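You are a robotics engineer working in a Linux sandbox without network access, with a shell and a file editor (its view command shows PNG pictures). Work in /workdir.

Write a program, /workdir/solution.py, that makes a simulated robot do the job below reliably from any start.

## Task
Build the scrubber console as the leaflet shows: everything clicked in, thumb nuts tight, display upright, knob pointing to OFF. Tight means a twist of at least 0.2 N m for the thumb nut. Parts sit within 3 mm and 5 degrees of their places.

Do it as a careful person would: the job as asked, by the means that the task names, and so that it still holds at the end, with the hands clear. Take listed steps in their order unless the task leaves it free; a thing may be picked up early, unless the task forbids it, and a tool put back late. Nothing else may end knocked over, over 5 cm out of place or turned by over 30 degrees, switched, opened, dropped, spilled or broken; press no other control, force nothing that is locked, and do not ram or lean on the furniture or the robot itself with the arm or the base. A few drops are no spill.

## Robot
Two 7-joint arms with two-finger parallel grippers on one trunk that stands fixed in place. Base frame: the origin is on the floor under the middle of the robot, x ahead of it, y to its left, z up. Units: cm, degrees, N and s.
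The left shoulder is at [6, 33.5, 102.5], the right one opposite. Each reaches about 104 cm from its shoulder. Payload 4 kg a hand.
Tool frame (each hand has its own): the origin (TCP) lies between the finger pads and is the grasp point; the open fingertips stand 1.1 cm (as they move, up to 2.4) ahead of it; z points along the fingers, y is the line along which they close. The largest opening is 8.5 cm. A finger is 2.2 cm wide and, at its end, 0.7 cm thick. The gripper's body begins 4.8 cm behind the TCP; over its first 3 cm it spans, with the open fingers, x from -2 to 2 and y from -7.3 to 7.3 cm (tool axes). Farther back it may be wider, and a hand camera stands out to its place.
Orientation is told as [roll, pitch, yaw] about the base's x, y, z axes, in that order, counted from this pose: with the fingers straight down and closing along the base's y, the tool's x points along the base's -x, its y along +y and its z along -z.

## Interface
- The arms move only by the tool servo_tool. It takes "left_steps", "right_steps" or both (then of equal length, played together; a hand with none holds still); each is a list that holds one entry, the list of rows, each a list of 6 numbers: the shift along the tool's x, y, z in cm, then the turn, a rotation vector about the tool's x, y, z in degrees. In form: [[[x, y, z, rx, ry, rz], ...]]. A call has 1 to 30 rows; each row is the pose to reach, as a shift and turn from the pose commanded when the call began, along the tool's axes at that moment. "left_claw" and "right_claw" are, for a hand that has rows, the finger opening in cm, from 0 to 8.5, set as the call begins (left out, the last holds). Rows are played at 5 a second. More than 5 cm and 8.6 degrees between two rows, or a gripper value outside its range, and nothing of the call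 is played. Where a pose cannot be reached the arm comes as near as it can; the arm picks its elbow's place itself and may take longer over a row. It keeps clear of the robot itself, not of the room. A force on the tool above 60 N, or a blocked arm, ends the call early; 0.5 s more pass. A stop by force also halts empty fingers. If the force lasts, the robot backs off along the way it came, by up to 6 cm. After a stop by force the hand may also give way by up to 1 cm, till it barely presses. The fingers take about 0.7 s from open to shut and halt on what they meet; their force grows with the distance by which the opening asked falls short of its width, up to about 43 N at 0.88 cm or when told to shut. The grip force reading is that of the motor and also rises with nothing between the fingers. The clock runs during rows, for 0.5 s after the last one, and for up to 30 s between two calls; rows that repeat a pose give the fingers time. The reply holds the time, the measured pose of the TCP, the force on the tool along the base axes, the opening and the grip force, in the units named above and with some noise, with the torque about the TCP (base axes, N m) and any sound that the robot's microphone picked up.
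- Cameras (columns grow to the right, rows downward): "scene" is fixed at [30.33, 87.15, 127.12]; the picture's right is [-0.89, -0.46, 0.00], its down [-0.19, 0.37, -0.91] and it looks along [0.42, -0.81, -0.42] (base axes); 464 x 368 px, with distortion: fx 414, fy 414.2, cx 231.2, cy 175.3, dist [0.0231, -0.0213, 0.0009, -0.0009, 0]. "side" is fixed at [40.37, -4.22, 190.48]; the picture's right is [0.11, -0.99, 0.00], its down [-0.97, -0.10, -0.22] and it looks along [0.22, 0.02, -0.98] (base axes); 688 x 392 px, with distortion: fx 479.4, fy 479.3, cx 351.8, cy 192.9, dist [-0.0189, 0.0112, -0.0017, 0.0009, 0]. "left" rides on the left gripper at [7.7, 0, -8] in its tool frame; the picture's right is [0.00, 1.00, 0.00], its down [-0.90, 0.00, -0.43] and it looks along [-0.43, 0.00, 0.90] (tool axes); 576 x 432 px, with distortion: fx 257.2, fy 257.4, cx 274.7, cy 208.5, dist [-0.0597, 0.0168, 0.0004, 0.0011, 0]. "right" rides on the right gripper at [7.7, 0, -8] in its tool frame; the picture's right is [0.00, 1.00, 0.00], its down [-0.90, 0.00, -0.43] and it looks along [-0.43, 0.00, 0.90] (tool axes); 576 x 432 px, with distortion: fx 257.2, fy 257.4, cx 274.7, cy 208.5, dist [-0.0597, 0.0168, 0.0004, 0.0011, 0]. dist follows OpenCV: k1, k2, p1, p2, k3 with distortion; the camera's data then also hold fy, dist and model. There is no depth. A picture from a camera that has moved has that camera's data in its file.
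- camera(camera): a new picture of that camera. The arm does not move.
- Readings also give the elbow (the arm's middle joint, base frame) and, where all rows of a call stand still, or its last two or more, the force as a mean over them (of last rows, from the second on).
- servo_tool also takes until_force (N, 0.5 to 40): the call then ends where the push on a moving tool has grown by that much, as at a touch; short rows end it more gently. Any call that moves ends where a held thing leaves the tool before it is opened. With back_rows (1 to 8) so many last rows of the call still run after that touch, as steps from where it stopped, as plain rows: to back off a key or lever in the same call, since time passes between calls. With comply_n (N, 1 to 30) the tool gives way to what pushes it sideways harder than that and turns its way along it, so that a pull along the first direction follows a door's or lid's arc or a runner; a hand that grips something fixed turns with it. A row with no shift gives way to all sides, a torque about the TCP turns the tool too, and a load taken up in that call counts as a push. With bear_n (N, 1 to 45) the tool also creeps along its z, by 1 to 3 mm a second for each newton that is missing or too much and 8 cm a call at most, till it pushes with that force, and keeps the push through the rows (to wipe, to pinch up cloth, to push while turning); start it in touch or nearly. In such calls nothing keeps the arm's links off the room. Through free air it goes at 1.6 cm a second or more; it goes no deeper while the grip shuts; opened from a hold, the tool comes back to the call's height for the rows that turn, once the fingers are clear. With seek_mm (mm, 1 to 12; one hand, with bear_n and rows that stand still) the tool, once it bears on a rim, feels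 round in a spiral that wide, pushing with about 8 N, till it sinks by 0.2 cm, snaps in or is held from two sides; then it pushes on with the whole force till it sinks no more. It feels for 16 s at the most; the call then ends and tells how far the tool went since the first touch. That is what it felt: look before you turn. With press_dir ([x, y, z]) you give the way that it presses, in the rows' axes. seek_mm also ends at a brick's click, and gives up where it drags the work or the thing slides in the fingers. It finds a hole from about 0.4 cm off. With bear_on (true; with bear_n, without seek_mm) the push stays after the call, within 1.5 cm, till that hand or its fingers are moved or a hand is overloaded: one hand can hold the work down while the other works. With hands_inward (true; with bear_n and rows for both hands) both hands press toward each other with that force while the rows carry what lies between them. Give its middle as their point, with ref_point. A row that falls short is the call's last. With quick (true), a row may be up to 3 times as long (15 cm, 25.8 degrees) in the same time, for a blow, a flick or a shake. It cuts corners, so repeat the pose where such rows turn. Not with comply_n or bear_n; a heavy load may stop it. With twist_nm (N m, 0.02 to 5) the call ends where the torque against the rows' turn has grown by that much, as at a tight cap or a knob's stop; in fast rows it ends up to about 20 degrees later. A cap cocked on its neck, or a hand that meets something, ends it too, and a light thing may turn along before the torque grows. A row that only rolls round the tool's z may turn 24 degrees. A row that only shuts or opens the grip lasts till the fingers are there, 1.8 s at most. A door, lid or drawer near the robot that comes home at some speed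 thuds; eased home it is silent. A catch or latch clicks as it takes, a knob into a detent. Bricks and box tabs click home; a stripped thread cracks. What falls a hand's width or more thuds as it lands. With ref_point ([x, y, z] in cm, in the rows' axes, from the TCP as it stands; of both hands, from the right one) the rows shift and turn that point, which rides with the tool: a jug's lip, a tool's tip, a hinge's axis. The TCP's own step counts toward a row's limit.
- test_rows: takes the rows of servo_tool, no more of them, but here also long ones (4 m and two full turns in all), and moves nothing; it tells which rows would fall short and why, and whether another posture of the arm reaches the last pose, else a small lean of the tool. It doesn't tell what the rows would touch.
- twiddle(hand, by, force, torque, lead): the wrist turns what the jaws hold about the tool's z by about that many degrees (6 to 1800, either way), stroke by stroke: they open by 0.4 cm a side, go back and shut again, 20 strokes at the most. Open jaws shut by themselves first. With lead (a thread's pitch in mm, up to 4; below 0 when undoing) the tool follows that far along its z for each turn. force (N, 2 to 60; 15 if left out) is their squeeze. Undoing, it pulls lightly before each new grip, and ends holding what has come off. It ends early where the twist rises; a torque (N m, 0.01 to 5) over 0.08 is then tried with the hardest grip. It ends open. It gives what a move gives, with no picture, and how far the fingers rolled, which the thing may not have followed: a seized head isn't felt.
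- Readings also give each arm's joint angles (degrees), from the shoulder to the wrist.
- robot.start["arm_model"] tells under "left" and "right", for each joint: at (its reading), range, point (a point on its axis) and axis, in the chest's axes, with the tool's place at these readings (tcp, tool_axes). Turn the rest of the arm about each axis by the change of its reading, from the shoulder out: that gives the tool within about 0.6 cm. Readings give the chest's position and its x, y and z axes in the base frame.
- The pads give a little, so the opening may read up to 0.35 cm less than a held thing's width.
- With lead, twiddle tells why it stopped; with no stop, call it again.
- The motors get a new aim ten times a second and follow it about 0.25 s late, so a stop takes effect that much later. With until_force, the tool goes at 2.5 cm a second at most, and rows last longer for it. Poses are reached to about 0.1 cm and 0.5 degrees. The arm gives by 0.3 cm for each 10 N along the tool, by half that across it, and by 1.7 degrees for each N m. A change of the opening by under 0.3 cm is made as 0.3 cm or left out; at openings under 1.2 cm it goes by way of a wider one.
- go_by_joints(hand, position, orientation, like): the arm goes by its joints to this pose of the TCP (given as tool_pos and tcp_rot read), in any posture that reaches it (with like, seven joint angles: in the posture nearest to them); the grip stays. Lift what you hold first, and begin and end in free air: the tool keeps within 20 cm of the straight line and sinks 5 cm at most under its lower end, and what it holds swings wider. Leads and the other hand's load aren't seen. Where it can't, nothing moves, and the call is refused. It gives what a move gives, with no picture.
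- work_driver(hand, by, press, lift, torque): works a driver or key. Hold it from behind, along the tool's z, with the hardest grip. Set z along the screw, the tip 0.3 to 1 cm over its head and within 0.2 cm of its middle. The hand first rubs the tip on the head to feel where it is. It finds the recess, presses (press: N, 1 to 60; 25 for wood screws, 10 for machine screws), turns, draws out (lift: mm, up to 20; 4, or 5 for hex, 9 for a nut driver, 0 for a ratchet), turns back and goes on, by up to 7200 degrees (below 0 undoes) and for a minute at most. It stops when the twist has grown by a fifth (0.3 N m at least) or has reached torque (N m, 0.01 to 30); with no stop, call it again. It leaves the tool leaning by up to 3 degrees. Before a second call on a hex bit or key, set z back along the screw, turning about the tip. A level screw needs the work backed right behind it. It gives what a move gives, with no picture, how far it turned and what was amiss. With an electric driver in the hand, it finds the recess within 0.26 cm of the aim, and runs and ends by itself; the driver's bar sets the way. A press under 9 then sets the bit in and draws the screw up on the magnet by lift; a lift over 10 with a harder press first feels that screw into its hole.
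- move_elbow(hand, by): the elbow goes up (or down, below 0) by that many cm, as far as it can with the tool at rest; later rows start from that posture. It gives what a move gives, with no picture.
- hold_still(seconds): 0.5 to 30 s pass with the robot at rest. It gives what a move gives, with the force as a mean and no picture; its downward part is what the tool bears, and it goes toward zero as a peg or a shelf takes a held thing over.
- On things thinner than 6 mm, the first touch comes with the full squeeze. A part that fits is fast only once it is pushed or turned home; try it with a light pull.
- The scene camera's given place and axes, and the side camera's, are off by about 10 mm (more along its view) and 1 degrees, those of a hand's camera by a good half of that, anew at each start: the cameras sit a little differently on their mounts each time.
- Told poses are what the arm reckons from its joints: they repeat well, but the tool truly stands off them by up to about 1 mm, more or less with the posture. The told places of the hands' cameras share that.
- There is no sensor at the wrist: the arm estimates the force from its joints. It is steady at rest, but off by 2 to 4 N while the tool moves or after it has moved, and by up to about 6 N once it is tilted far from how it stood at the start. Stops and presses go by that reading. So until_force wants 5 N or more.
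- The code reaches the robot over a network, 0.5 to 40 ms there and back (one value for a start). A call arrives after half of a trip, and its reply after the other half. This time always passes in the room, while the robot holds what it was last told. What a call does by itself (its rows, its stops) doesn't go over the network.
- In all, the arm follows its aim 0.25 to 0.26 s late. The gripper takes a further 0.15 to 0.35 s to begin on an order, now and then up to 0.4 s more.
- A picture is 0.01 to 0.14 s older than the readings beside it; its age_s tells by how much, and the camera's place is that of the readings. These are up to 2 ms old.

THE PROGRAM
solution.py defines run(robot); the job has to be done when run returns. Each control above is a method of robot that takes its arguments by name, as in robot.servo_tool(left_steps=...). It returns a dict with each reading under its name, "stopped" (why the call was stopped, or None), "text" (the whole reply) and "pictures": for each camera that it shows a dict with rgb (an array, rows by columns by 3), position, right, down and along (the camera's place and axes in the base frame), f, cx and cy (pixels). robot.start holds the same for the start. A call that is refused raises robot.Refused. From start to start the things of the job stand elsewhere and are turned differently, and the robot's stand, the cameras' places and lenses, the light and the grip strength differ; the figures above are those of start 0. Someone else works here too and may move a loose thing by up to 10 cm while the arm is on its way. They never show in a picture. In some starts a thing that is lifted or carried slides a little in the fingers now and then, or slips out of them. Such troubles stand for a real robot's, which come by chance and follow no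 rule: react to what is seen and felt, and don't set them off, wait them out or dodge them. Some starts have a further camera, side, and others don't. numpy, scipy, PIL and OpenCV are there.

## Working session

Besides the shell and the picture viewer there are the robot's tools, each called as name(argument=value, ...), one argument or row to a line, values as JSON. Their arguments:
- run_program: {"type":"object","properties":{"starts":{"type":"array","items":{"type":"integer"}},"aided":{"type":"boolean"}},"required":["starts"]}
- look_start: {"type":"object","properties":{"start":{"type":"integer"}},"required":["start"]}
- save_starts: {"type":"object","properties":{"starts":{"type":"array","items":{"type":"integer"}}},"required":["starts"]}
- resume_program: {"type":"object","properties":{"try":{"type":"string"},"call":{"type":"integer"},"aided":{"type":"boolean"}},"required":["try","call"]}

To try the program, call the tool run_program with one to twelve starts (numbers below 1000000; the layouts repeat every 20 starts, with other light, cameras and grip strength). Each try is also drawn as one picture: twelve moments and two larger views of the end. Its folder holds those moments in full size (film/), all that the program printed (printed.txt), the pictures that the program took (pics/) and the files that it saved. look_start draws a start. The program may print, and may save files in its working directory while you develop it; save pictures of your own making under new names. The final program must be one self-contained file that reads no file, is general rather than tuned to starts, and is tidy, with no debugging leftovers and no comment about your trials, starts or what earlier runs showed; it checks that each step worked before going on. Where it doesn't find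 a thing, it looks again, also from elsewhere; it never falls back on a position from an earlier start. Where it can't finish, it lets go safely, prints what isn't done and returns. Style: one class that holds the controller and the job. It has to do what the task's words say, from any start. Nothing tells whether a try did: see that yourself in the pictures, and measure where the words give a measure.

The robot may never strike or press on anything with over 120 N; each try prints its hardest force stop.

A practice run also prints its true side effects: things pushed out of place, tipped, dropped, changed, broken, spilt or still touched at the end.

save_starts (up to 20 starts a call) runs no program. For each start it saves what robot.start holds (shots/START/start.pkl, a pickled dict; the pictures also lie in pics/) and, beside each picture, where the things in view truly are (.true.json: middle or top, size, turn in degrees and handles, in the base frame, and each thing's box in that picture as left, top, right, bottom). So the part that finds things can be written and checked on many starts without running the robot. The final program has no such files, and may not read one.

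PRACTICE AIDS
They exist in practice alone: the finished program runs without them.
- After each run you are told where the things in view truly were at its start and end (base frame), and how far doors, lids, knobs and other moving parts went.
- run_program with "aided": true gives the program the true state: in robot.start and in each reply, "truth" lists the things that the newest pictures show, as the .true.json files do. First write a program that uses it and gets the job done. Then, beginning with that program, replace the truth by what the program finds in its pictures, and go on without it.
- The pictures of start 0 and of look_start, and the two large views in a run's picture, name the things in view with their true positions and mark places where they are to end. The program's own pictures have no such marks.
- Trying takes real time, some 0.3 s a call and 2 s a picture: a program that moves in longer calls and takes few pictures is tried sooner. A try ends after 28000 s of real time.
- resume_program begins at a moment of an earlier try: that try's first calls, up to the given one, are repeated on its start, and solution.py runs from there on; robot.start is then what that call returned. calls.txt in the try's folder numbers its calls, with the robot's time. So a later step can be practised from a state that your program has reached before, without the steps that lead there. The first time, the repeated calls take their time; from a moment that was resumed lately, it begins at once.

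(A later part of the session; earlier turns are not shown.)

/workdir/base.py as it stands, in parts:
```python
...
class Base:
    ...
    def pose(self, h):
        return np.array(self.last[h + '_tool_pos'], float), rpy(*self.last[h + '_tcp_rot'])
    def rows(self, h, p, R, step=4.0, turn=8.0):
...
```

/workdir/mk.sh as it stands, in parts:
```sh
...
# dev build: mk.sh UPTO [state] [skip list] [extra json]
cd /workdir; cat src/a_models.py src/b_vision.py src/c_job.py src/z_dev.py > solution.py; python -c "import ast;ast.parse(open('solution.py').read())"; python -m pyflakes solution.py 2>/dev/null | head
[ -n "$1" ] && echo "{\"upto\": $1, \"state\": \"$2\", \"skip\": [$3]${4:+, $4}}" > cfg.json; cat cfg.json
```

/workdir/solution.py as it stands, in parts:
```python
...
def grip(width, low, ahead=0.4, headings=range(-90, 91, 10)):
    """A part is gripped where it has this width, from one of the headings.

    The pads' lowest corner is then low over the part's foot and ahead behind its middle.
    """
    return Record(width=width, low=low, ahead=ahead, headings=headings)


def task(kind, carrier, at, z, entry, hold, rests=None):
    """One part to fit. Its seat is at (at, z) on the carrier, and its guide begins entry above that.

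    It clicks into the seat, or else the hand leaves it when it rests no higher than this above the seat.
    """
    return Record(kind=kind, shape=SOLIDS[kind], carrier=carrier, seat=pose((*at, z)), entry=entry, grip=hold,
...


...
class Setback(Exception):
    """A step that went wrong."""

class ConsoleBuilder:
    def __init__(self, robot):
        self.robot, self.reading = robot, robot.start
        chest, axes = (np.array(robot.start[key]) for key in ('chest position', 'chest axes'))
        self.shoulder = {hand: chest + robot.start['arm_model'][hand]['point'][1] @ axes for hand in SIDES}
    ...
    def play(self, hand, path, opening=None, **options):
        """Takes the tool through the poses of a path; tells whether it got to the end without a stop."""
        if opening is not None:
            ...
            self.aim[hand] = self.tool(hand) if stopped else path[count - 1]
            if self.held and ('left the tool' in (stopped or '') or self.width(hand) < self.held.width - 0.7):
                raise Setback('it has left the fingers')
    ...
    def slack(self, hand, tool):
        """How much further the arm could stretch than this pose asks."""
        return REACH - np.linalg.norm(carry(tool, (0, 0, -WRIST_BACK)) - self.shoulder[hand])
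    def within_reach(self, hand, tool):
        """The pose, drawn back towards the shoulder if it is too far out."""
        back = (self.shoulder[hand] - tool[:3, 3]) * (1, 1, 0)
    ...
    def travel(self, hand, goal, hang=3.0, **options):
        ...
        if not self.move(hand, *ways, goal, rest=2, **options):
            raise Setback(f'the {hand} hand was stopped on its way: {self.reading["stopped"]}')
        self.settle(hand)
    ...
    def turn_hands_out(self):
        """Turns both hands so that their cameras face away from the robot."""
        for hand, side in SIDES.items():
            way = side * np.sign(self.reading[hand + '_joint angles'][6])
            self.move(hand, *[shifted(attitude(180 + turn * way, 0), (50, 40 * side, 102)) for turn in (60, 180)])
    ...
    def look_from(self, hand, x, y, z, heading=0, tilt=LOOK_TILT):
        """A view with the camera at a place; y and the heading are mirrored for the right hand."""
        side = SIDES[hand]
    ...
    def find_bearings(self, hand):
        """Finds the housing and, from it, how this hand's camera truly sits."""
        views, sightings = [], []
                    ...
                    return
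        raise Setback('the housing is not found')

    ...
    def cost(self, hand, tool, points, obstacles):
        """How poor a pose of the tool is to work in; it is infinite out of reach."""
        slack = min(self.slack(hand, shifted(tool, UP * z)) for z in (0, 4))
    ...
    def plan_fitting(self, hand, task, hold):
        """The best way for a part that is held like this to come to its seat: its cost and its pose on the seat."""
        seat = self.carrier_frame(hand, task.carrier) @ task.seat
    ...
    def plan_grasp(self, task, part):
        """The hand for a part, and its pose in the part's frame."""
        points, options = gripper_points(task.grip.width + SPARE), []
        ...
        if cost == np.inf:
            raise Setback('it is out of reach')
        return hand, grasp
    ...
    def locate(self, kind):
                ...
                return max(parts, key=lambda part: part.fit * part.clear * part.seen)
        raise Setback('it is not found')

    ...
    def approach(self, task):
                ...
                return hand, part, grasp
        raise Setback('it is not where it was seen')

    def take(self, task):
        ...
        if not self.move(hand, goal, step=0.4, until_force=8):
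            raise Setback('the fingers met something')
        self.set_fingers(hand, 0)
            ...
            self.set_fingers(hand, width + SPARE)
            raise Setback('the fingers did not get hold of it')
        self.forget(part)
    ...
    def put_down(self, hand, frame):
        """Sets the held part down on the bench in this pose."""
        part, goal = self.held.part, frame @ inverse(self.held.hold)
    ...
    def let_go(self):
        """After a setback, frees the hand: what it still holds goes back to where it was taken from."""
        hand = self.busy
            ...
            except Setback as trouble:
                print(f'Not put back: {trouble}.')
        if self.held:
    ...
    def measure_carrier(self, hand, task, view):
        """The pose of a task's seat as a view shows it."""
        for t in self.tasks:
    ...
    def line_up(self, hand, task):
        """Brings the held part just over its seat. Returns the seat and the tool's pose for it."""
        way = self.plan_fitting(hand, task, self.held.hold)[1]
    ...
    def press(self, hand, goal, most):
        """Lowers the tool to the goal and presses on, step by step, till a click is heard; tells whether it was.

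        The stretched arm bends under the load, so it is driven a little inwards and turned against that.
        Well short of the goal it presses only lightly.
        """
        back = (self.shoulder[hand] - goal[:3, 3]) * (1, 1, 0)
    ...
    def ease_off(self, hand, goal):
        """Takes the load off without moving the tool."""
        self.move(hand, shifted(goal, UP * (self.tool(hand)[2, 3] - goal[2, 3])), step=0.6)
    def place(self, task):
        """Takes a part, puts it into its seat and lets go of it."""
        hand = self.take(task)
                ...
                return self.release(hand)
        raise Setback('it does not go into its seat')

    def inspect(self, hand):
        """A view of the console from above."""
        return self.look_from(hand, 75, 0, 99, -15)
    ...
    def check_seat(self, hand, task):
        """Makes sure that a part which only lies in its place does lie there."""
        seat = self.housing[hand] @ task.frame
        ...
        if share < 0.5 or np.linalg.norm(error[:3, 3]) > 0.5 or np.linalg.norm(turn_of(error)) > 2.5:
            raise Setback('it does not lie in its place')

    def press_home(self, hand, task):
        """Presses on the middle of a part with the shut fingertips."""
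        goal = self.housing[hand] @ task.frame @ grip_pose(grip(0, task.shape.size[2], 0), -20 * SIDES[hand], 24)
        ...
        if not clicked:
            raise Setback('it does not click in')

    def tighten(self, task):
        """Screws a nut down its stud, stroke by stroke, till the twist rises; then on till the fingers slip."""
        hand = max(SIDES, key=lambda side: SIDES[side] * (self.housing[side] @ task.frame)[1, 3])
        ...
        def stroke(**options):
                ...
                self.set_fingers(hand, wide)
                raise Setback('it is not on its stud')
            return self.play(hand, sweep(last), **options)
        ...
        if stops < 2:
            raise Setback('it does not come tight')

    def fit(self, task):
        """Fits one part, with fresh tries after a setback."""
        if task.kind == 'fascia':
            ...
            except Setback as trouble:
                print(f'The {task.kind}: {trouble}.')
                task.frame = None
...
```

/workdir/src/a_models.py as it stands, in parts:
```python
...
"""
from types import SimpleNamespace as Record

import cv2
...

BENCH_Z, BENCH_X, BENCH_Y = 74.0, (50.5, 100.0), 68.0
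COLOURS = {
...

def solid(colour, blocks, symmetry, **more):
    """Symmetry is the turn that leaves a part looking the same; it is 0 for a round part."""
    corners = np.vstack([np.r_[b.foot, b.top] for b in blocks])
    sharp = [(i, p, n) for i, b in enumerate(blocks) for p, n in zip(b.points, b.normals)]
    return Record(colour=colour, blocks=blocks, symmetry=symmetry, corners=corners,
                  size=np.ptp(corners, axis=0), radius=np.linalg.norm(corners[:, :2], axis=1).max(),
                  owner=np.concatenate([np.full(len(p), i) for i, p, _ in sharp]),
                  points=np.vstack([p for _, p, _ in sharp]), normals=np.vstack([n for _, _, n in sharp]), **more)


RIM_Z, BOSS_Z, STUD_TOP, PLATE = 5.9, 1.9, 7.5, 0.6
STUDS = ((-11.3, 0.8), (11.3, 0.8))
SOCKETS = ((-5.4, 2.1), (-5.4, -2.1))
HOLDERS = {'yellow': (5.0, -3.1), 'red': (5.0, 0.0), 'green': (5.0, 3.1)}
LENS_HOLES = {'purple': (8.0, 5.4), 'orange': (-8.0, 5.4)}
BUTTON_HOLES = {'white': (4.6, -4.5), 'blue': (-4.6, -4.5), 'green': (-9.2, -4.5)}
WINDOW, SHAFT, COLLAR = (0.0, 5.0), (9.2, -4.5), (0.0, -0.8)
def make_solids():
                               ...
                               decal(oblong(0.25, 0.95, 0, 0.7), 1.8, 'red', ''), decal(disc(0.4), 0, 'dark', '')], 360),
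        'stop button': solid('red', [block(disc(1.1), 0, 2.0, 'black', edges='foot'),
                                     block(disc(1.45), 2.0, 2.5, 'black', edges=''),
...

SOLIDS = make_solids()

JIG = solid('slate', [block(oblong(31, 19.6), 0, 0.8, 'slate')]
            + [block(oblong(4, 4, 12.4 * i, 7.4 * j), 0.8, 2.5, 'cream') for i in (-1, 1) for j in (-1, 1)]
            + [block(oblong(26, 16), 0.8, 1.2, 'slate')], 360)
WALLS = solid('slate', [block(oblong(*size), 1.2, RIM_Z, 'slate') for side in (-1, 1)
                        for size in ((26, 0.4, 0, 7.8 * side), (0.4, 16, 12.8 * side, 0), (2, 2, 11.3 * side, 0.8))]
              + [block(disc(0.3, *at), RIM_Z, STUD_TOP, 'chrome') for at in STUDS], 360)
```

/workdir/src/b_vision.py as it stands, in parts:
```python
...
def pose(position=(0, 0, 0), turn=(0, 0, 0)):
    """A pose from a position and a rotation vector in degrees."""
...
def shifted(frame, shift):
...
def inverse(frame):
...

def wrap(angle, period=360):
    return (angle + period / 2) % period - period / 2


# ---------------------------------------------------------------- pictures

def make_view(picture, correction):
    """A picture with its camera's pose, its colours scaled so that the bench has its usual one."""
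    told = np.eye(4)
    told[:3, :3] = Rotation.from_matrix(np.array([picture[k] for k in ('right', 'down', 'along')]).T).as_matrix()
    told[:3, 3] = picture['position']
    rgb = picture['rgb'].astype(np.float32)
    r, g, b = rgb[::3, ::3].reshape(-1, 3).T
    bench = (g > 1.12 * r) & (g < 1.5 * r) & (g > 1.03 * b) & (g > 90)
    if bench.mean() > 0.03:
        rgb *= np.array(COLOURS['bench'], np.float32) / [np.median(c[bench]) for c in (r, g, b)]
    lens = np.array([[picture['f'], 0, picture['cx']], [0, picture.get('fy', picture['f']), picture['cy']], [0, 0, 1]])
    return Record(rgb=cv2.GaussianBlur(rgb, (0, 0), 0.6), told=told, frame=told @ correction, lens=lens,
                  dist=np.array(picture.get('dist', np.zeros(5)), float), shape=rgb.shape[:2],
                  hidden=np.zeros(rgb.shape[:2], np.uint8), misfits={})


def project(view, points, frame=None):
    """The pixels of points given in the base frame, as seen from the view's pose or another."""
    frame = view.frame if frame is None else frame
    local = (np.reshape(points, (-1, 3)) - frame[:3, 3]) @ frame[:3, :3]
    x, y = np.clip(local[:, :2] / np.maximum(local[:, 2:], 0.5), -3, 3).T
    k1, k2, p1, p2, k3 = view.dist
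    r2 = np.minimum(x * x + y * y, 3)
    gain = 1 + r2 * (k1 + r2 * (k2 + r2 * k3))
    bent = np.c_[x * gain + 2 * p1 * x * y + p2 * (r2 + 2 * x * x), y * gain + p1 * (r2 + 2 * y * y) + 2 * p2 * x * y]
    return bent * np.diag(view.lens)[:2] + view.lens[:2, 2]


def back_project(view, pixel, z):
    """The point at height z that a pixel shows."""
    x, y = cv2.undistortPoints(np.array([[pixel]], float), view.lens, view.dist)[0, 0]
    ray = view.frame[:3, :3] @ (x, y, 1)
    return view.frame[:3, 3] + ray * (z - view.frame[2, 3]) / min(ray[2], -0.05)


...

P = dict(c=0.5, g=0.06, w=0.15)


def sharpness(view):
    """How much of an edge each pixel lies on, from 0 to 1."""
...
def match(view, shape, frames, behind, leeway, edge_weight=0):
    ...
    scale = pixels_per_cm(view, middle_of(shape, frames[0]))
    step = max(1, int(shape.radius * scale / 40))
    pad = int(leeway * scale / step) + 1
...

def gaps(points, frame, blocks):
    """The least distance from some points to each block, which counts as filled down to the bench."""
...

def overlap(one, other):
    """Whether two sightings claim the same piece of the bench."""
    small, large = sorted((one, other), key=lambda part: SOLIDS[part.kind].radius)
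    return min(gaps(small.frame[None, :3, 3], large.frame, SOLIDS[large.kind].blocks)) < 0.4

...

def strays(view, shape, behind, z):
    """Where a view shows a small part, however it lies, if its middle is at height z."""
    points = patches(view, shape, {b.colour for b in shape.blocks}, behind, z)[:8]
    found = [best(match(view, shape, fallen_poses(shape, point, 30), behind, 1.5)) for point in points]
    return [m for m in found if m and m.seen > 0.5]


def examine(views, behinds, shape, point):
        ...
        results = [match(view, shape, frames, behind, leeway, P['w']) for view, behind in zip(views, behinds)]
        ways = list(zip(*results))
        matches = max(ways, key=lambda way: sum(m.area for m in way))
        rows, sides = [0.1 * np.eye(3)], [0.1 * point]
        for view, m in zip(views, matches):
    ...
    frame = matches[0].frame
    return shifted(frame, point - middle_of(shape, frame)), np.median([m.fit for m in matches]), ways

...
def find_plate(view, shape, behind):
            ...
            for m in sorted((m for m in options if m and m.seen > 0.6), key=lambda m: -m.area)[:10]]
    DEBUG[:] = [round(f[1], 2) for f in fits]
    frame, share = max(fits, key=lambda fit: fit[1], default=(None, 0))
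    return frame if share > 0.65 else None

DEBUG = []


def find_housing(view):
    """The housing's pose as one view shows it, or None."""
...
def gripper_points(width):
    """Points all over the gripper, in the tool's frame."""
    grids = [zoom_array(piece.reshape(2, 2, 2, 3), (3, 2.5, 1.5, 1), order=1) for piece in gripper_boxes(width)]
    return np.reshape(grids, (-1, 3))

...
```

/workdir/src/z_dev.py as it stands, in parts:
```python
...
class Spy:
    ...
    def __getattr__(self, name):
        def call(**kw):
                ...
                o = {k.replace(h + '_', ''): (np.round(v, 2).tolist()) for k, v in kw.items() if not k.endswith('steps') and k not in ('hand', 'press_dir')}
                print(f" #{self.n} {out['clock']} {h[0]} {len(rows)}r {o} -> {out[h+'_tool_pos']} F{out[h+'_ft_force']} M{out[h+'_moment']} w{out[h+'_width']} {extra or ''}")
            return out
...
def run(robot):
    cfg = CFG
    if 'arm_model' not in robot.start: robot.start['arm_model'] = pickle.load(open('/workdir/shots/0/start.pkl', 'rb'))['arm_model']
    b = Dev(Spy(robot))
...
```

```bash
cd /workdir; cp -r src src_bak_1030; python - <<'E'
import re
a=open('src/a_models.py').read()
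a=a.replace('''from types import SimpleNamespace as Record
''','''from itertools import product
from types import SimpleNamespace as Record
''')
a=a.replace('''    """Symmetry is the turn that leaves a part looking the same; it is 0 for a round part."""
    corners = np.vstack([np.r_[b.foot, b.top] for b in blocks])
    sharp = [(i, p, n) for i, b in enumerate(blocks) for p, n in zip(b.points, b.normals)]
    return Record(colour=colour, blocks=blocks, symmetry=symmetry, corners=corners,
                  size=np.ptp(corners, axis=0), radius=np.linalg.norm(corners[:, :2], axis=1).max(),
                  owner=np.concatenate([np.full(len(p), i) for i, p, _ in sharp]),
                  points=np.vstack([p for _, p, _ in sharp]), normals=np.vstack([n for _, _, n in sharp]), **more)
''','''    """Symmetry is the turn that leaves a part looking the same, 0 if it is round; at its waist it is widest."""
    corners = np.vstack([np.r_[b.foot, b.top] for b in blocks])
    radii = np.linalg.norm(corners[:, :2], axis=1)
    widest = corners[radii > radii.max() - 0.02, 2]
    sole = list(product(*[np.linspace(-half, half, int(half) + 2) for half in blocks[0].outline.half], [0]))
    sharp = [(i, p, n) for i, b in enumerate(blocks) for p, n in zip(b.points, b.normals)]
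    return Record(colour=colour, blocks=blocks, symmetry=symmetry, corners=corners, hull=np.r_[corners, sole],
                  size=np.ptp(corners, axis=0), radius=radii.max(), waist=(widest.min() + widest.max()) / 2,
                  owner=np.concatenate([np.full(len(p), i) for i, p, _ in sharp]),
                  points=np.vstack([p for _, p, _ in sharp]), normals=np.vstack([n for _, _, n in sharp]))
''').replace('def solid(colour, blocks, symmetry, **more):','def solid(colour, blocks, symmetry):')
a=a.replace('''SOLIDS = make_solids()

''','''SOLIDS = make_solids()
PLATES = ('board', 'fascia')
''')
open('src/a_models.py','w').write(a)

b=open('src/b_vision.py').read()
b=b.replace('''P = dict(c=0.5, g=0.06, w=0.15)


''','').replace("P['g']","0.05").replace("P['c']","0.5").replace("P['w']","0.2")
b=b.replace('''    DEBUG[:] = [round(f[1], 2) for f in fits]
''','').replace('''DEBUG = []


''','')
b=b.replace('''def wrap(angle, period=360):
    return (angle + period / 2) % period - period / 2
''','''def wrap(angle, period=360):
    return (angle + period / 2) % period - period / 2


def apart(one, other):
    """The distance between two points, as seen from above."""
    return np.linalg.norm(one[:2] - other[:2])


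def between(start, goal, step, turn):
    """The poses after the start on the straight way to the goal, at most step and turn apart."""
    change = inverse(start) @ goal
    shift, swing = change[:3, 3], turn_of(change)
    count = int(max(np.linalg.norm(shift) / step, np.linalg.norm(swing) / turn)) + 1
    return [start @ pose(shift * share, swing * share) for share in np.arange(1, count + 1) / count]


def beside(points, outline):
    """How far points lie outside an outline; below 0 inside it."""
    over = abs(points[:, :2] - outline.centre) - outline.half
    return np.linalg.norm(np.maximum(over, 0), axis=1) + np.minimum(over.max(1), 0) - outline.r


def blocks_near(points, things, distance):
    """The blocks of those (solid, pose) pairs that may be near some points, each with the points in its frame."""
    for shape, frame in things:
        local = carry(inverse(frame), points)
        if np.linalg.norm(local[:, :2], axis=1).min() < distance + max(shape.radius, 15 * (shape is WALLS)):
            yield from ((b, local) for b in shape.blocks if b.z1 > b.z0)


def gaps(points, things):
    """The least distance from some points to each block near them, which counts as filled down to the bench."""
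    result = [9]
    for b, local in blocks_near(points, things, 9):
        both = np.c_[beside(local, b.outline), local[:, 2] - b.z1]
        result.append((np.linalg.norm(np.maximum(both, 0), axis=1) + np.minimum(both.max(1), 0)).min())
    return np.array(result)


def rise(points, things, margin, floor=BENCH_Z):
    """How far some points must go up to be over the floor and over all that lies within margin under them."""
    return max([floor - points[:, 2].min()] + [b.z1 - local[beside(local, b.outline) < margin, 2].min(initial=np.inf)
                                               for b, local in blocks_near(points, things, margin)])
''').replace("max(shape.radius, 15 * (shape is WALLS))","shape.radius")
i=b.index('def gaps(points, frame, blocks):'); j=b.index('def overlap(')
b=b[:i]+b[j:]
b=b.replace("return min(gaps(small.frame[None, :3, 3], large.frame, SOLIDS[large.kind].blocks)) < 0.4","return gaps(small.frame[None, :3, 3], [(SOLIDS[large.kind], large.frame)]).min() < 0.4")
b=b.replace('''def strays(view, shape, behind, z):
    """Where a view shows a small part, however it lies, if its middle is at height z."""
    points = patches(view, shape, {b.colour for b in shape.blocks}, behind, z)[:8]
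    found = [best(match(view, shape, fallen_poses(shape, point, 30), behind, 1.5)) for point in points]
    return [m for m in found if m and m.seen > 0.5]
''','''def strays(view, shape, behind, points):
    """Near which of some points a view shows a small part, however it lies; the likeliest first."""
    found = [best(match(view, shape, fallen_poses(shape, point, 30), behind, 1.5)) for point in points]
    found = [m for m in found if m and m.seen > 0.5 and m.fit > 0.2 and m.clear > 0.4]
    return [middle_of(shape, m.frame) for m in sorted(found, key=lambda m: -m.area * m.clear)]
''')
b=b.replace('''        ways = list(zip(*results))
        matches = max(ways, key=lambda way: sum(m.area for m in way))
''','''        matches = max(zip(*results), key=lambda way: sum(m.area for m in way) * (1 + 0.03 * (lean_of(way[0].frame) < 1)))
''').replace("np.median([m.fit for m in matches]), ways","np.median([m.fit for m in matches])")
b=b.replace('''    """Points all over the gripper, in the tool's frame."""
    grids = [zoom_array(piece.reshape(2, 2, 2, 3), (3, 2.5, 1.5, 1), order=1) for piece in gripper_boxes(width)]
''','''    """Points all over the gripper, its camera and the wrist, in the tool's frame."""
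    camera = carry(CAMERA_ON_TOOL, [(x, y, z) for z in (0.2, -3.6) for x in (-1.9, 1.9) for y in (-1.9, 1.9)])
    wrist = np.array([(x, y, z) for z in (-9.0, -18.0) for x in (-4.2, 4.2) for y in (-4.2, 4.2)])
    grids = [zoom_array(piece.reshape(2, 2, 2, 3), (3, 2.5, 1.5, 1), order=1)
             for piece in (*gripper_boxes(width), camera, wrist)]
''')
open('src/b_vision.py','w').write(b)
E
cat > src/c_job.py <<'E'


# ---------------------------------------------------------------- the job

def grip(width, low, ahead=0.4, headings=range(-90, 91, 10)):
    """A part is gripped where it has this width, from one of the headings.

    The pads' lowest corner is then low over the part's foot and ahead behind its middle.
    """
    return Record(width=width, low=low, ahead=ahead, headings=headings)


def task(kind, carrier, at, z, entry, hold, rests=None):
    """One part to fit. Its seat is at (at, z) on the carrier, and its guide begins entry above that.

    It clicks into the seat, or else the hand leaves it when it rests no higher than this above the seat.
    """
    return Record(kind=kind, shape=SOLIDS[kind], carrier=carrier, seat=pose((*at, z)), entry=entry, grip=hold,
                  rests=rests, origin=None, frame=None, done=False)


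def leaflet():
    tasks = [task('board', 'housing', (0, 0), BOSS_Z, 1.2, grip(3.42, 1.0, 0.7, [0]), rests=0.35)]
    tasks += [task('relay', 'board', at, 0.5, 0.8, grip(2.8, 1.05, 0.6, (-90, 0, 90))) for at in SOCKETS]
    tasks += [task(colour + ' fuse', 'board', at, 0.5, 0.8, grip(2.2, 1.05, 0.6, [0])) for colour, at in HOLDERS.items()]
    tasks += [task('fascia', 'housing', (0, 0), RIM_Z, 1.6, grip(4.2, 0.72, 0.25), rests=0.4)]
    tasks += [task('nut', 'fascia', at, PLATE, 1.0, grip(2.7, 0.4), rests=0.78) for at in STUDS]
    tasks += [task(colour + ' lens', 'fascia', at, -0.6, 1.2, grip(2.1, 1.35)) for colour, at in LENS_HOLES.items()]
    tasks += [task('display', 'fascia', WINDOW, -0.4, 1.0, grip(3.4, 1.15, 0.0, (-90, 90)), rests=0.78)]
    tasks += [task(colour + ' button', 'fascia', at, -0.6, 1.2, grip(2.9, 1.35)) for colour, at in BUTTON_HOLES.items()]
    tasks += [task('knob', 'fascia', SHAFT, 0.78, 1.22, grip(3.0, 0.4))]
    tasks += [task('stop button', 'fascia', COLLAR, -0.2, 1.9, grip(3.8, 2.5))]
    return tasks


SIDES = {'left': 1, 'right': -1}
OPEN, SPARE = 8.5, 1.0
NUT_TRAVEL, NUT_PITCH = 0.6, 0.1
LOOK_TILT, TRAVEL_Z, CARRY_STEP = 25.5, 87.5, 2.2
TILTS = range(-30, 61, 10)
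SURVEY = ((56, 12, 104), (56, 36, 104), (76, 38, 104))
REACH = ARM_LENGTH - 1.0
UP = np.array([0, 0, 1.0])


class Setback(Exception):
    """A step that went wrong."""


class ConsoleBuilder:
    """The controller and the job.

    A loose part is 'standing' on the bench, 'unsure' once something may have upset it, and 'fallen'
    when a close look has shown that it does not stand free.
    """

    def __init__(self, robot):
        self.robot, self.reading = robot, robot.start
        chest, axes = (np.array(robot.start[key]) for key in ('chest position', 'chest axes'))
        self.shoulder = {hand: chest + robot.start['arm_model'][hand]['point'][1] @ axes for hand in SIDES}
        self.mount = {hand: np.eye(4) for hand in SIDES}
        self.aim = {hand: self.tool(hand) for hand in SIDES}
        self.housing = {}
        self.tasks = leaflet()
        self.loose = []
        self.busy = None
        self.held = None
        self.lost_at = None
        self.upset = False
        self.clicked = False

    # ------------------------------------------------------------ moving

    def tool(self, hand):
        frame = pose(self.reading[hand + '_tool_pos'])
        frame[:3, :3] = Rotation.from_euler('xyz', self.reading[hand + '_tcp_rot'], degrees=True).as_matrix()
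        return frame @ np.diag([-1.0, 1, -1, 1])

    def width(self, hand):
        return self.reading[hand + '_width']

    def play(self, hand, path, opening=None, **options):
        """Takes the tool through the poses of a path; tells whether it got to the end without a stop."""
        if opening is not None:
            options[hand + '_claw'] = float(opening)
        while path:
            steps = [inverse(self.aim[hand]) @ frame for frame in path[:30]]
            turns = [np.linalg.norm(turn_of(step)) for step in steps]
            count = next((i for i, turn in enumerate(turns) if turn > 160), len(steps))
            rows = [np.r_[step[:3, 3], turn_of(step)].tolist() for step in steps[:count]]
            self.reading = self.robot.servo_tool(**{hand + '_steps': [rows]}, **options)
            self.clicked |= any(word in self.reading['text'] for word in ('snap', 'click'))
            stopped = self.reading['stopped']
            self.aim[hand] = self.tool(hand) if stopped else path[count - 1]
            if self.held and ('left the tool' in (stopped or '') or self.width(hand) < self.held.width - 0.7):
                self.lost_at = (self.tool(hand) @ self.held.hold)[:3, 3]
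                self.release(hand)
                raise Setback('it has slipped out of the fingers')
            if stopped:
                return False
            path = path[count:]
        return True

    def move(self, hand, *goals, step=4.5, turn=7.5, rest=1, **options):
        """Moves along straight lines through the goals, and then rests for some rows."""
        path = [self.aim[hand]]
        for goal in goals:
            path += between(path[-1], goal, step, turn)
        return self.play(hand, path[1:] + path[-1:] * rest, **options)

    def set_fingers(self, hand, opening):
        self.play(hand, [self.aim[hand]], opening)

    def slack(self, hand, tool):
        """How much further the arm could stretch than this pose asks."""
        return REACH - np.linalg.norm(carry(tool, (0, 0, -WRIST_BACK)) - self.shoulder[hand])

    def within_reach(self, hand, tool):
        """The pose, drawn back towards the shoulder if it is too far out."""
        back = (self.shoulder[hand] - tool[:3, 3]) * (1, 1, 0)
        return shifted(tool, back / np.linalg.norm(back) * max(0, -1.1 * self.slack(hand, tool)))

    def at_height(self, hand, tool, z):
        return self.within_reach(hand, shifted(tool, UP * (z - tool[2, 3])))

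    def glide(self, hand, *goals, **options):
        """Moves through free air, and mends the reckoning of the commanded pose; friction hides small errors."""
        arrived = self.move(hand, *goals, rest=2, **options)
        error = inverse(self.aim[hand]) @ self.tool(hand)
        share = 0.3 if np.linalg.norm(error[:3, 3]) < 0.15 else 1.0
        self.aim[hand] = self.aim[hand] @ pose(share * error[:3, 3], share * turn_of(error))
        if not arrived:
            raise Setback(f'the {hand} hand was stopped on its way: {self.reading["stopped"]}')

    def travel(self, hand, goal, **options):
        """Takes an empty hand up, across and down to a pose, once the other is out of the way."""
        if self.busy not in (None, hand):
            self.park(self.busy)
        self.busy = hand
        ways = [self.at_height(hand, end, TRAVEL_Z) if end[2, 3] < TRAVEL_Z else end for end in (self.aim[hand], goal)]
        self.glide(hand, *ways, goal, **options)

    def bring(self, hand, goal):
        """Carries the held part to a pose of the tool, a little above all that lies on the way."""
        here, things = self.aim[hand], self.obstacles(hand)
        points = np.r_[gripper_points(self.held.width), carry(self.held.hold, SOLIDS[self.held.part.kind].hull)]
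        path = [here] + between(here, goal, CARRY_STEP, 7.5)
        heights = [tool[2, 3] + rise(carry(tool, points), things, 2.5, BENCH_Z + 2.0) + 1.2 for tool in path]
        heights[0], heights[-1] = max(heights[0], here[2, 3] + 1.5), max(heights[-1], goal[2, 3])
        heights = np.minimum(np.maximum.accumulate(heights), np.maximum.accumulate(heights[::-1])[::-1])
        lift_off = between(here, shifted(here, UP * 1.2), 0.5, 7.5)
        self.glide(hand, *lift_off, *[self.at_height(hand, *way) for way in zip(path, heights)], goal, step=CARRY_STEP)

    def park(self, hand):
        self.busy = None
        self.travel(hand, shifted(attitude(0, LOOK_TILT), (50, 45 * SIDES[hand], 100)))
        self.busy = None

    def turn_hands_out(self):
        """Turns both hands so that their cameras face away from the robot."""
        for hand, side in SIDES.items():
            way = side * np.sign(self.reading[hand + '_joint angles'][6])
            self.move(hand, *[shifted(attitude(180 + turn * way, 0), (50, 40 * side, 102)) for turn in (60, 180)])

    # ------------------------------------------------------------ looking

    def look(self, hand):
        view = make_view(self.robot.camera(camera=hand)['pictures'][hand], self.mount[hand])
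        view.hidden = gripper_mask(view, self.width(hand), 3 if hand in self.housing else 16)
        return view

    def look_from(self, hand, x, y, z, heading=0, tilt=LOOK_TILT):
        """A view with the camera at a place; y and the heading are mirrored for the right hand."""
        side = SIDES[hand]
        tool = shifted(attitude(heading * side, tilt) @ pose(-CAMERA_ON_TOOL[:3, 3]), (x, y * side, z))
        tool = self.within_reach(hand, tool)
        if hand in self.housing:
            tool = shifted(tool, UP * max(0, rise(carry(tool, gripper_points(OPEN)), self.obstacles(hand), 2) + 2))
        self.travel(hand, tool, opening=OPEN)
        return self.look(hand)

    def look_at(self, hand, point, place):
        """A view of a point from a place."""
        tilt = LOOK_TILT + np.degrees(np.arctan2(point[0] - place[0], place[2] - point[2]))
        return self.look_from(hand, place[0], place[1] * SIDES[hand], place[2], 0, np.clip(tilt, 0, 45))

    def inspect(self, hand):
        """A view of the console from above."""
        return self.look_from(hand, 75, 0, 99, -15)

    def find_bearings(self, hand):
        """Finds the housing and, from it, how this hand's camera truly sits."""
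        views, sightings = [], []
        for place in ((73, 0, 100, 10), (76, 3, 96, -70), (66, 3, 104, -20, 45), (78, 6, 99, -25, 12),
                      (72, 8, 108, 0), (74, -4, 104, -40, 35), (68, 0, 110, 20, 30)):
            view = self.look_from(hand, *place)
            sighting = find_housing(view)
            if sighting is not None:
                views.append(view)
                sightings.append(sighting)
            if len(views) >= 4:
                mount, housing, share = calibrate(views, sightings)
                if share > 0.8:
                    self.mount[hand], self.housing[hand] = mount, housing
                    return
        raise Setback('the housing is not found')

    def follow_housing(self, hand):
        """Measures the housing anew, since it has a little play in its jig."""
        kind = 'fascia' if 'fascia' in [t.kind for t in self.tasks if t.done] else 'housing'
        before = self.carrier_frame(hand, kind)
        frame, share = refine(self.inspect(hand), SOLIDS[kind], before, (0.2, 0.2, 0.02, 0.02, 0.02, 0.5))
        if share > 0.6:
            self.housing = {side: frame @ inverse(before) @ self.housing[side] for side in SIDES}

    def carrier_frame(self, hand, kind):
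        if kind == 'housing':
            return self.housing[hand]
        return self.housing[hand] @ next(t.frame for t in self.tasks if t.kind == kind)

    def console(self, hand):
        """The jig, the housing and what is fitted so far, as (solid, pose) pairs from the bottom up."""
        housing = self.housing[hand]
        fitted = [(t.shape, housing @ t.frame) for t in self.tasks if t.frame is not None]
        inside = [t.kind for t in self.tasks].index('fascia')
        return [(JIG, housing), *fitted[:inside], (WALLS, housing), *fitted[inside:]]

    def obstacles(self, hand, but=None):
        return self.console(hand) + [(SOLIDS[part.kind], part.frame) for part in self.loose if part is not but]

    def off_console(self, point):
        """How far a point lies outside the housing; below 0 inside it."""
        return beside(carry(inverse(self.housing['left']), [point]), SOLIDS['housing'].blocks[0].outline)[0]

    # ------------------------------------------------------------ finding a part

    def notice(self, hand, view):
        """Notes the parts on the bench in a view in place of what was known of them, and returns them."""
        view = Record(**{**vars(view), 'hidden': view.hidden.copy()})
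        for thing in self.console(hand):
            hide(view, *thing)
        found = spot(view, [t.kind for t in self.tasks if t.frame is None])
        for new in found:
            unmoved = any(apart(old.frame[:, 3], new.frame[:, 3]) < 1.0 for old in self.known(new.kind, 'standing'))
            new.state = 'standing' if unmoved or not self.upset else 'unsure'
        self.loose = found + [part for part in self.loose
                              if not any(overlap(part, new) for new in found) and not vacant(view, part)]
        return found

    def known(self, kind, state):
        return [part for part in self.loose if part.kind == kind and part.state == state]

    def forget(self, part):
        self.loose = [other for other in self.loose if other is not part]

    def strangeness(self, hand, view):
        """Each pixel's misfit to all that is known to be there."""
        standing = [(SOLIDS[part.kind], part.frame) for part in self.loose if part.state == 'standing']
        return unexplained(view, self.console(hand) + standing)

    def suspects(self, hand, view, kind):
        """The points on the bench or the console where a view may show a part of this kind, however it lies."""
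        shape, behind = SOLIDS[kind], self.strangeness(hand, view)
        if kind in PLATES:
            return patches(view, shape, [shape.colour], behind, BENCH_Z + 3)[:2]
        deck = max(frame[2, 3] + PLATE for solid, frame in self.console(hand) if solid.radius > 9)
        colours = {b.colour for b in shape.blocks}
        points = [point for level in (BENCH_Z, deck) for point in patches(view, shape, colours, behind, level + 1.2)[:8]
                  if (self.off_console(point) < 0) == (level == deck) and point[0] < FAR_X]
        return strays(view, shape, behind, points)[:2]

    def study(self, kind, point):
        """Takes a close look at what lies at a point; returns it if it is a part of this kind."""
        hand, shape = 'left' if point[1] > 0 else 'right', SOLIDS[kind]
        if kind in PLATES:
            view = self.look_at(hand, point, (point[0] - 4, point[1], 104))
            frame = find_plate(view, shape, self.strangeness(hand, view))
        else:
            away = (point - self.housing[hand][:3, 3]) * (1, 1, 0)
            distance = self.off_console(point)
            middle = point + away * (-0.5 if distance < 0 else max(0, 6 - distance) / np.linalg.norm(away))
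            views = [self.look_at(hand, point, middle + offset) for offset in ((6, 0, 17), (-4, 7, 17), (-4, -7, 17))]
            frame, fit = examine(views, [self.strangeness(hand, view) for view in views], shape, point)
            frame = frame if fit > 0.6 else None
        if frame is None:
            return None
        part = Record(kind=kind, frame=frame, state='fallen')
        self.loose = [other for other in self.loose if other.state == 'standing' or not overlap(other, part)] + [part]
        if kind not in PLATES:
            part.frame = shifted(frame, UP * np.clip(rise(carry(frame, shape.hull), self.console(hand), 0), -0.6, 0.6))
            if (lean_of(frame) < 10 and part.frame[2, 3] < BENCH_Z + 0.3 and abs(self.askew(shape, frame)) < 65
                    and self.off_console(frame[:3, 3]) > 3 + shape.radius):
                part.state = 'standing'
        return part

    def lookouts(self):
        """Ever more views, first of the place where a part was lost."""
        if self.lost_at is not None:
            (x, y, _), self.lost_at = self.lost_at, None
            hand = 'left' if y > 0 else 'right'
            yield hand, self.look_from(hand, x - 5, abs(y), 100)
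            yield hand, self.inspect(hand)
        for places in (SURVEY, ((66, 0, 108), (54, 54, 104), (74, 54, 104), (82, 20, 102))):
            for hand, place in product(sorted(SIDES, key=lambda side: side != self.busy), places):
                yield hand, self.look_from(hand, *place)

    def locate(self, kind):
        """A loose part of this kind; if one has gone astray, then that one."""
        needed = sum(t.kind == kind and t.frame is None for t in self.tasks)
        lookouts, points, tried = self.lookouts(), [], []
        while len(self.known(kind, 'standing')) < needed and not self.known(kind, 'fallen'):
            points += [middle_of(SOLIDS[kind], part.frame) for part in self.known(kind, 'unsure')]
            point = next((p for p in points if all(apart(p, other) > 2.5 for other in tried)), None)
            if point is not None:
                tried.append(point)
                self.study(kind, point)
                continue
            hand, view = next(lookouts, (None, None))
            if view is None:
                break
            self.notice(hand, view)
            points = self.suspects(hand, view, kind)
        parts = self.known(kind, 'fallen') + self.known(kind, 'standing')
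        if not parts:
            raise Setback('it is not found')
        return parts[0]

    # ------------------------------------------------------------ planning

    def askew(self, shape, frame):
        """How far an upright part is turned from the way it will sit, as far as that shows."""
        return wrap(yaw_of(frame) - yaw_of(self.housing['left']), shape.symmetry) if shape.symmetry else 0

    def square_up(self, part):
        """Turns a standing part's frame, as far as the part looks the same, towards the way it will sit."""
        yaw = yaw_of(self.housing['left']) + self.askew(SOLIDS[part.kind], part.frame)
        part.frame = pose(part.frame[:3, 3], (0, 0, yaw))

    def cost(self, hand, tool, points, things):
        """How poor a pose of the tool is to work in; it is infinite out of reach."""
        slack = min(self.slack(hand, shifted(tool, UP * z)) for z in (0, 4))
        if slack < 0:
            return np.inf
        outward = tool[:2, 3] - self.shoulder[hand][:2]
        aside = wrap(yaw_of(tool) - np.degrees(np.arctan2(outward[1], outward[0])))
        room = gaps(carry(tool, points), things)
        crowding = np.sum(20 * np.maximum(0.15 - room, 0) + 3 * np.maximum(0.9 - room, 0))
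        return crowding + 0.5 * max(0, 1.5 - slack) + (aside / 80) ** 2

    def plan_fitting(self, hand, task, hold):
        """The best way for a part that is held like this to come to its seat: its cost and its pose on the seat."""
        seat = self.carrier_frame(hand, task.carrier) @ task.seat
        if task.kind == 'display':
            ways = [(0.1 * lean, pose((0, 0, 0.7), (lean, 0, 0)) @ pose((0, 0, -0.5))) for lean in range(11)]
        elif task.shape.symmetry:
            ways = [(0, np.eye(4))]
        else:
            ways = [(0, pose(turn=(0, 0, heading - yaw_of(seat @ inverse(hold))))) for heading in range(-80, 81, 10)]
        points, things = gripper_points(task.grip.width + SPARE), self.console(hand)
        return min(((extra + self.cost(hand, seat @ way @ inverse(hold), points, things), way) for extra, way in ways),
                   key=lambda option: option[0])

    def cheapest(self, options):
        cost, *choice = min(options, key=lambda option: option[0], default=[np.inf])
        if cost == np.inf:
            raise Setback('it is out of reach')
        return choice

    def plan_grasp(self, task, part):
        """The hand for a part, and its pose in the part's frame."""
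        points, options = gripper_points(task.grip.width + SPARE), []
        for hand, tilt in product(SIDES, range(12, 41, 4)):
            things, fitting = self.obstacles(hand, but=part), None
            for heading in task.grip.headings:
                grasp = grip_pose(task.grip, heading, tilt)
                if fitting is None or task.shape.symmetry:
                    fitting = self.plan_fitting(hand, task, inverse(grasp))[0]
                if fitting < np.inf:
                    cost = fitting + self.cost(hand, part.frame @ grasp, points, things)
                    options.append((cost + ((tilt - 18) / 16) ** 2 + 0.2 * (hand != self.busy), hand, grasp))
        return self.cheapest(options)

    def plan_rescue(self, part):
        """The hand for a small fallen part, its pose, the width to grip, and the tilt at which to set the part down.

        Where there is room, that tilt turns the part by up to a quarter towards upright.
        """
        shape, options = SOLIDS[part.kind], []
        spins = range(0, 360, 15 if shape.blocks[0].outline.r else 90)
        for hand, axis in product(SIDES, [pose(turn=(0, 0, spin))[:3, 0] for spin in spins] + [UP, -UP]):
            across, width = part.frame[:3, :3] @ axis, np.ptp(shape.corners @ axis)
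            heading = np.degrees(np.arctan2(across[0], -across[1]))
            if abs(across[2]) > 0.35 or width > OPEN - 2 or abs(heading) > 110:
                continue
            middle = carry(part.frame, (0, 0, shape.size[2] / 2 if axis[2] else shape.waist))
            forward, _, down = part.frame[:3, 2] @ attitude(heading, 0)[:3, :3]
            lean = np.degrees(np.arctan2(forward, -down))
            points, things = gripper_points(width + 1.4 * SPARE), self.obstacles(hand, but=part)
            for tilt, offset in product(TILTS, (-0.5, 0, 0.5)):
                tool = shifted(attitude(heading, tilt), middle) @ pose((offset, 0, 0.7 - fingertip(width)))
                if self.slack(hand, tool) < 0:
                    continue
                tool = shifted(tool, UP * max(0, rise(carry(tool, points), things, 0.15) + 0.3))
                x, _, z = carry(inverse(tool), middle)
                bite = min(fingertip(width) - z, 1.1 - abs(x))
                turn = np.clip(lean, -90, 90) if abs(lean) < 170 else 90 * np.sign(15 - tilt)
                rights = not axis[2] and TILTS[0] - 5 <= tilt + turn <= TILTS[-1] + 5
                cost = self.cost(hand, tool, points, things) + 10 * abs(across[2]) + 8 * max(0, 0.4 - bite) ** 2
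                cost += 5 * (not rights) + abs(offset) + ((tilt - 15) / 45) ** 2 + 0.5 * (hand != self.busy)
                if bite > -0.8:
                    options.append((cost, hand, tool, width, tilt + turn * rights))
        return self.cheapest(options)

    def plan_set_down(self, hand, tilt):
        """A pose on a free piece of the bench for the held part, with the tool at this tilt."""
        shape, things, here = SOLIDS[self.held.part.kind], self.obstacles(hand), self.aim[hand][:3, 3]
        places = [np.array([x, y * SIDES[hand], BENCH_Z]) for x, y in product(range(58, 72, 3), range(0, 58, 3))]
        place = max(places, key=lambda place: gaps(place[None], things).min() - 0.04 * apart(place, here))
        points, options = gripper_points(self.held.width + SPARE), []
        for heading in range(-90, 91, 10):
            tool = attitude(heading, tilt)
            tool = shifted(tool, place - middle_of(shape, tool @ self.held.hold))
            tool = shifted(tool, UP * rise(carry(tool, np.r_[points, carry(self.held.hold, shape.hull)]), [], 0))
            frame = tool @ self.held.hold
            askew = self.askew(shape, frame) if lean_of(frame) < 30 else 0
            options.append((self.cost(hand, tool, points, things) + (askew / 40) ** 2, frame))
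        return self.cheapest(options)[0]

    # ------------------------------------------------------------ taking a part

    def seize(self, hand, part, goal, width, spare=SPARE):
        """Lowers the fingers round a part, grips it and notes how it sits in them."""
        shape = SOLIDS[part.kind]
        top = carry(part.frame, shape.corners[np.linalg.norm(shape.corners[:, :2], axis=1) < 6])[:, 2].max()
        above = shifted(goal, UP * (rise(carry(goal, gripper_points(width)), [], 0, top) + 1.0))
        self.move(hand, above, opening=width + spare, rest=3)
        if not self.move(hand, goal, step=0.4, until_force=8):
            if self.tool(hand)[2, 3] > goal[2, 3] + 0.4:
                raise Setback('the fingers met something')
            self.move(hand, shifted(goal, UP * (self.tool(hand)[2, 3] - goal[2, 3] + 0.2)))
        self.set_fingers(hand, 0)
        if abs(self.width(hand) - width + 0.05) > 0.3:
            self.set_fingers(hand, width + spare)
            raise Setback('the fingers did not get hold of it')
        self.forget(part)
        self.held = Record(part=part, width=width, hold=inverse(self.tool(hand)) @ part.frame, origin=part.frame)

    def release(self, hand):
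        width, self.held = self.held.width, None
        self.set_fingers(hand, width + SPARE)
        self.move(hand, shifted(self.aim[hand], UP * 4), step=1)

    def put_down(self, hand, frame):
        """Sets the held part down on the bench in this pose."""
        part, goal = self.held.part, frame @ inverse(self.held.hold)
        self.bring(hand, shifted(goal, UP * 1.0))
        self.move(hand, shifted(goal, -UP), step=0.2, until_force=7, rest=0)
        self.ease_off(hand, goal)
        self.release(hand)
        part.frame, part.state, self.upset = frame, 'unsure', True
        self.loose.append(part)

    def rescue(self, part):
        """Moves a small fallen part to a free piece of the bench, and turns it towards upright if it can."""
        hand, goal, width, tilt = self.plan_rescue(part)
        self.travel(hand, self.within_reach(hand, shifted(goal, UP * 5.5)), opening=width + 1.4 * SPARE)
        self.seize(hand, part, goal, width, 1.4 * SPARE)
        self.put_down(hand, self.plan_set_down(hand, tilt))

    def measure_part(self, hand, task, before):
        """A standing part as the hand sees it from close by, or None if it is not there."""
        view = self.look(hand)
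        seen = [part for part in self.notice(hand, view) if part.kind == task.kind and part.state == 'standing']
        self.forget(before)
        part = min(seen, key=lambda part: apart(part.frame[:, 3], before.frame[:, 3]), default=None)
        if part is None:
            return None
        self.square_up(part)
        spread = (0.3, 0.3, 0.01, 0.01, 0.01, 8 if task.shape.symmetry else 0.01)
        part.frame = refine(view, task.shape, part.frame, spread, (5, 3, 2, 1.5) if task.shape.radius > 4 else (3, 2, 1.5))[0]
        change = inverse(before.frame) @ part.frame
        return part if np.linalg.norm(change[:2, 3]) < 1.0 and abs(yaw_of(change)) < 15 else None

    def take(self, task):
        """Finds a part of the task's kind, sets it on its foot if it has fallen, and grips it."""
        for _ in range(10):
            part = self.locate(task.kind)
            if part.state == 'fallen' and task.kind not in PLATES:
                self.rescue(part)
                continue
            if part.state == 'standing':
                self.square_up(part)
            hand, grasp = self.plan_grasp(task, part)
            self.travel(hand, self.within_reach(hand, shifted(part.frame @ grasp, UP * 5.5)), opening=OPEN)
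            if part.state == 'standing':
                part = self.measure_part(hand, task, part)
            if part and self.slack(hand, part.frame @ grasp) > -0.5:
                if part.state == 'standing' or task.origin is None:
                    task.origin = part.frame
                self.seize(hand, part, part.frame @ grasp, task.grip.width)
                self.held.origin = task.origin
                self.sight_part(hand, task, self.look(hand), False)
                return hand
        raise Setback('it is not where it was seen')

    def let_go(self):
        """After a setback, frees the hand: what it still holds goes back to where it was taken from."""
        hand, self.upset = self.busy, True
        for part in self.loose:
            if part.state == 'fallen' or apart(part.frame[:, 3], self.aim[hand][:, 3]) < 3:
                part.state = 'unsure'
        if self.held:
            try:
                self.put_down(hand, self.held.origin)
            except Setback as trouble:
                print(f'Not put back: {trouble}.')
        if self.held:
            self.release(hand)
        elif self.aim[hand][2, 3] < TRAVEL_Z:
            self.move(hand, self.at_height(hand, self.aim[hand], TRAVEL_Z), step=1.5)

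    # ------------------------------------------------------------ fitting a part

    def sight_part(self, hand, task, view, carried):
        """Mends the held part's pose in the fingers from a view; a part that was carried may have slid down."""
        tool, turn = self.tool(hand), 1 if task.shape.symmetry else 0.01
        before = tool @ self.held.hold
        reaches = (5, 3, 2, 1.5) if task.shape.radius > 4 else (3, 2, 1.5)
        frame, share = refine(view, task.shape, before, (0.2, 0.2, 0.03, 0.5, 0.5, turn), reaches)
        if carried:
            slid, better = refine(view, task.shape, shifted(before, -0.3 * UP), (0.02, 0.02, 0.3, 0.3, 0.3, turn), reaches)
            if slid[2, 3] < before[2, 3] - 0.2 and better >= share - 0.02:
                frame = slid
        self.held.hold = inverse(tool) @ frame
        hide(view, task.shape, frame)

    def sight_seat(self, hand, task, view):
        """The pose of a task's seat as a view shows it."""
        for t in self.tasks:
            if t.frame is not None and t.carrier == task.carrier:
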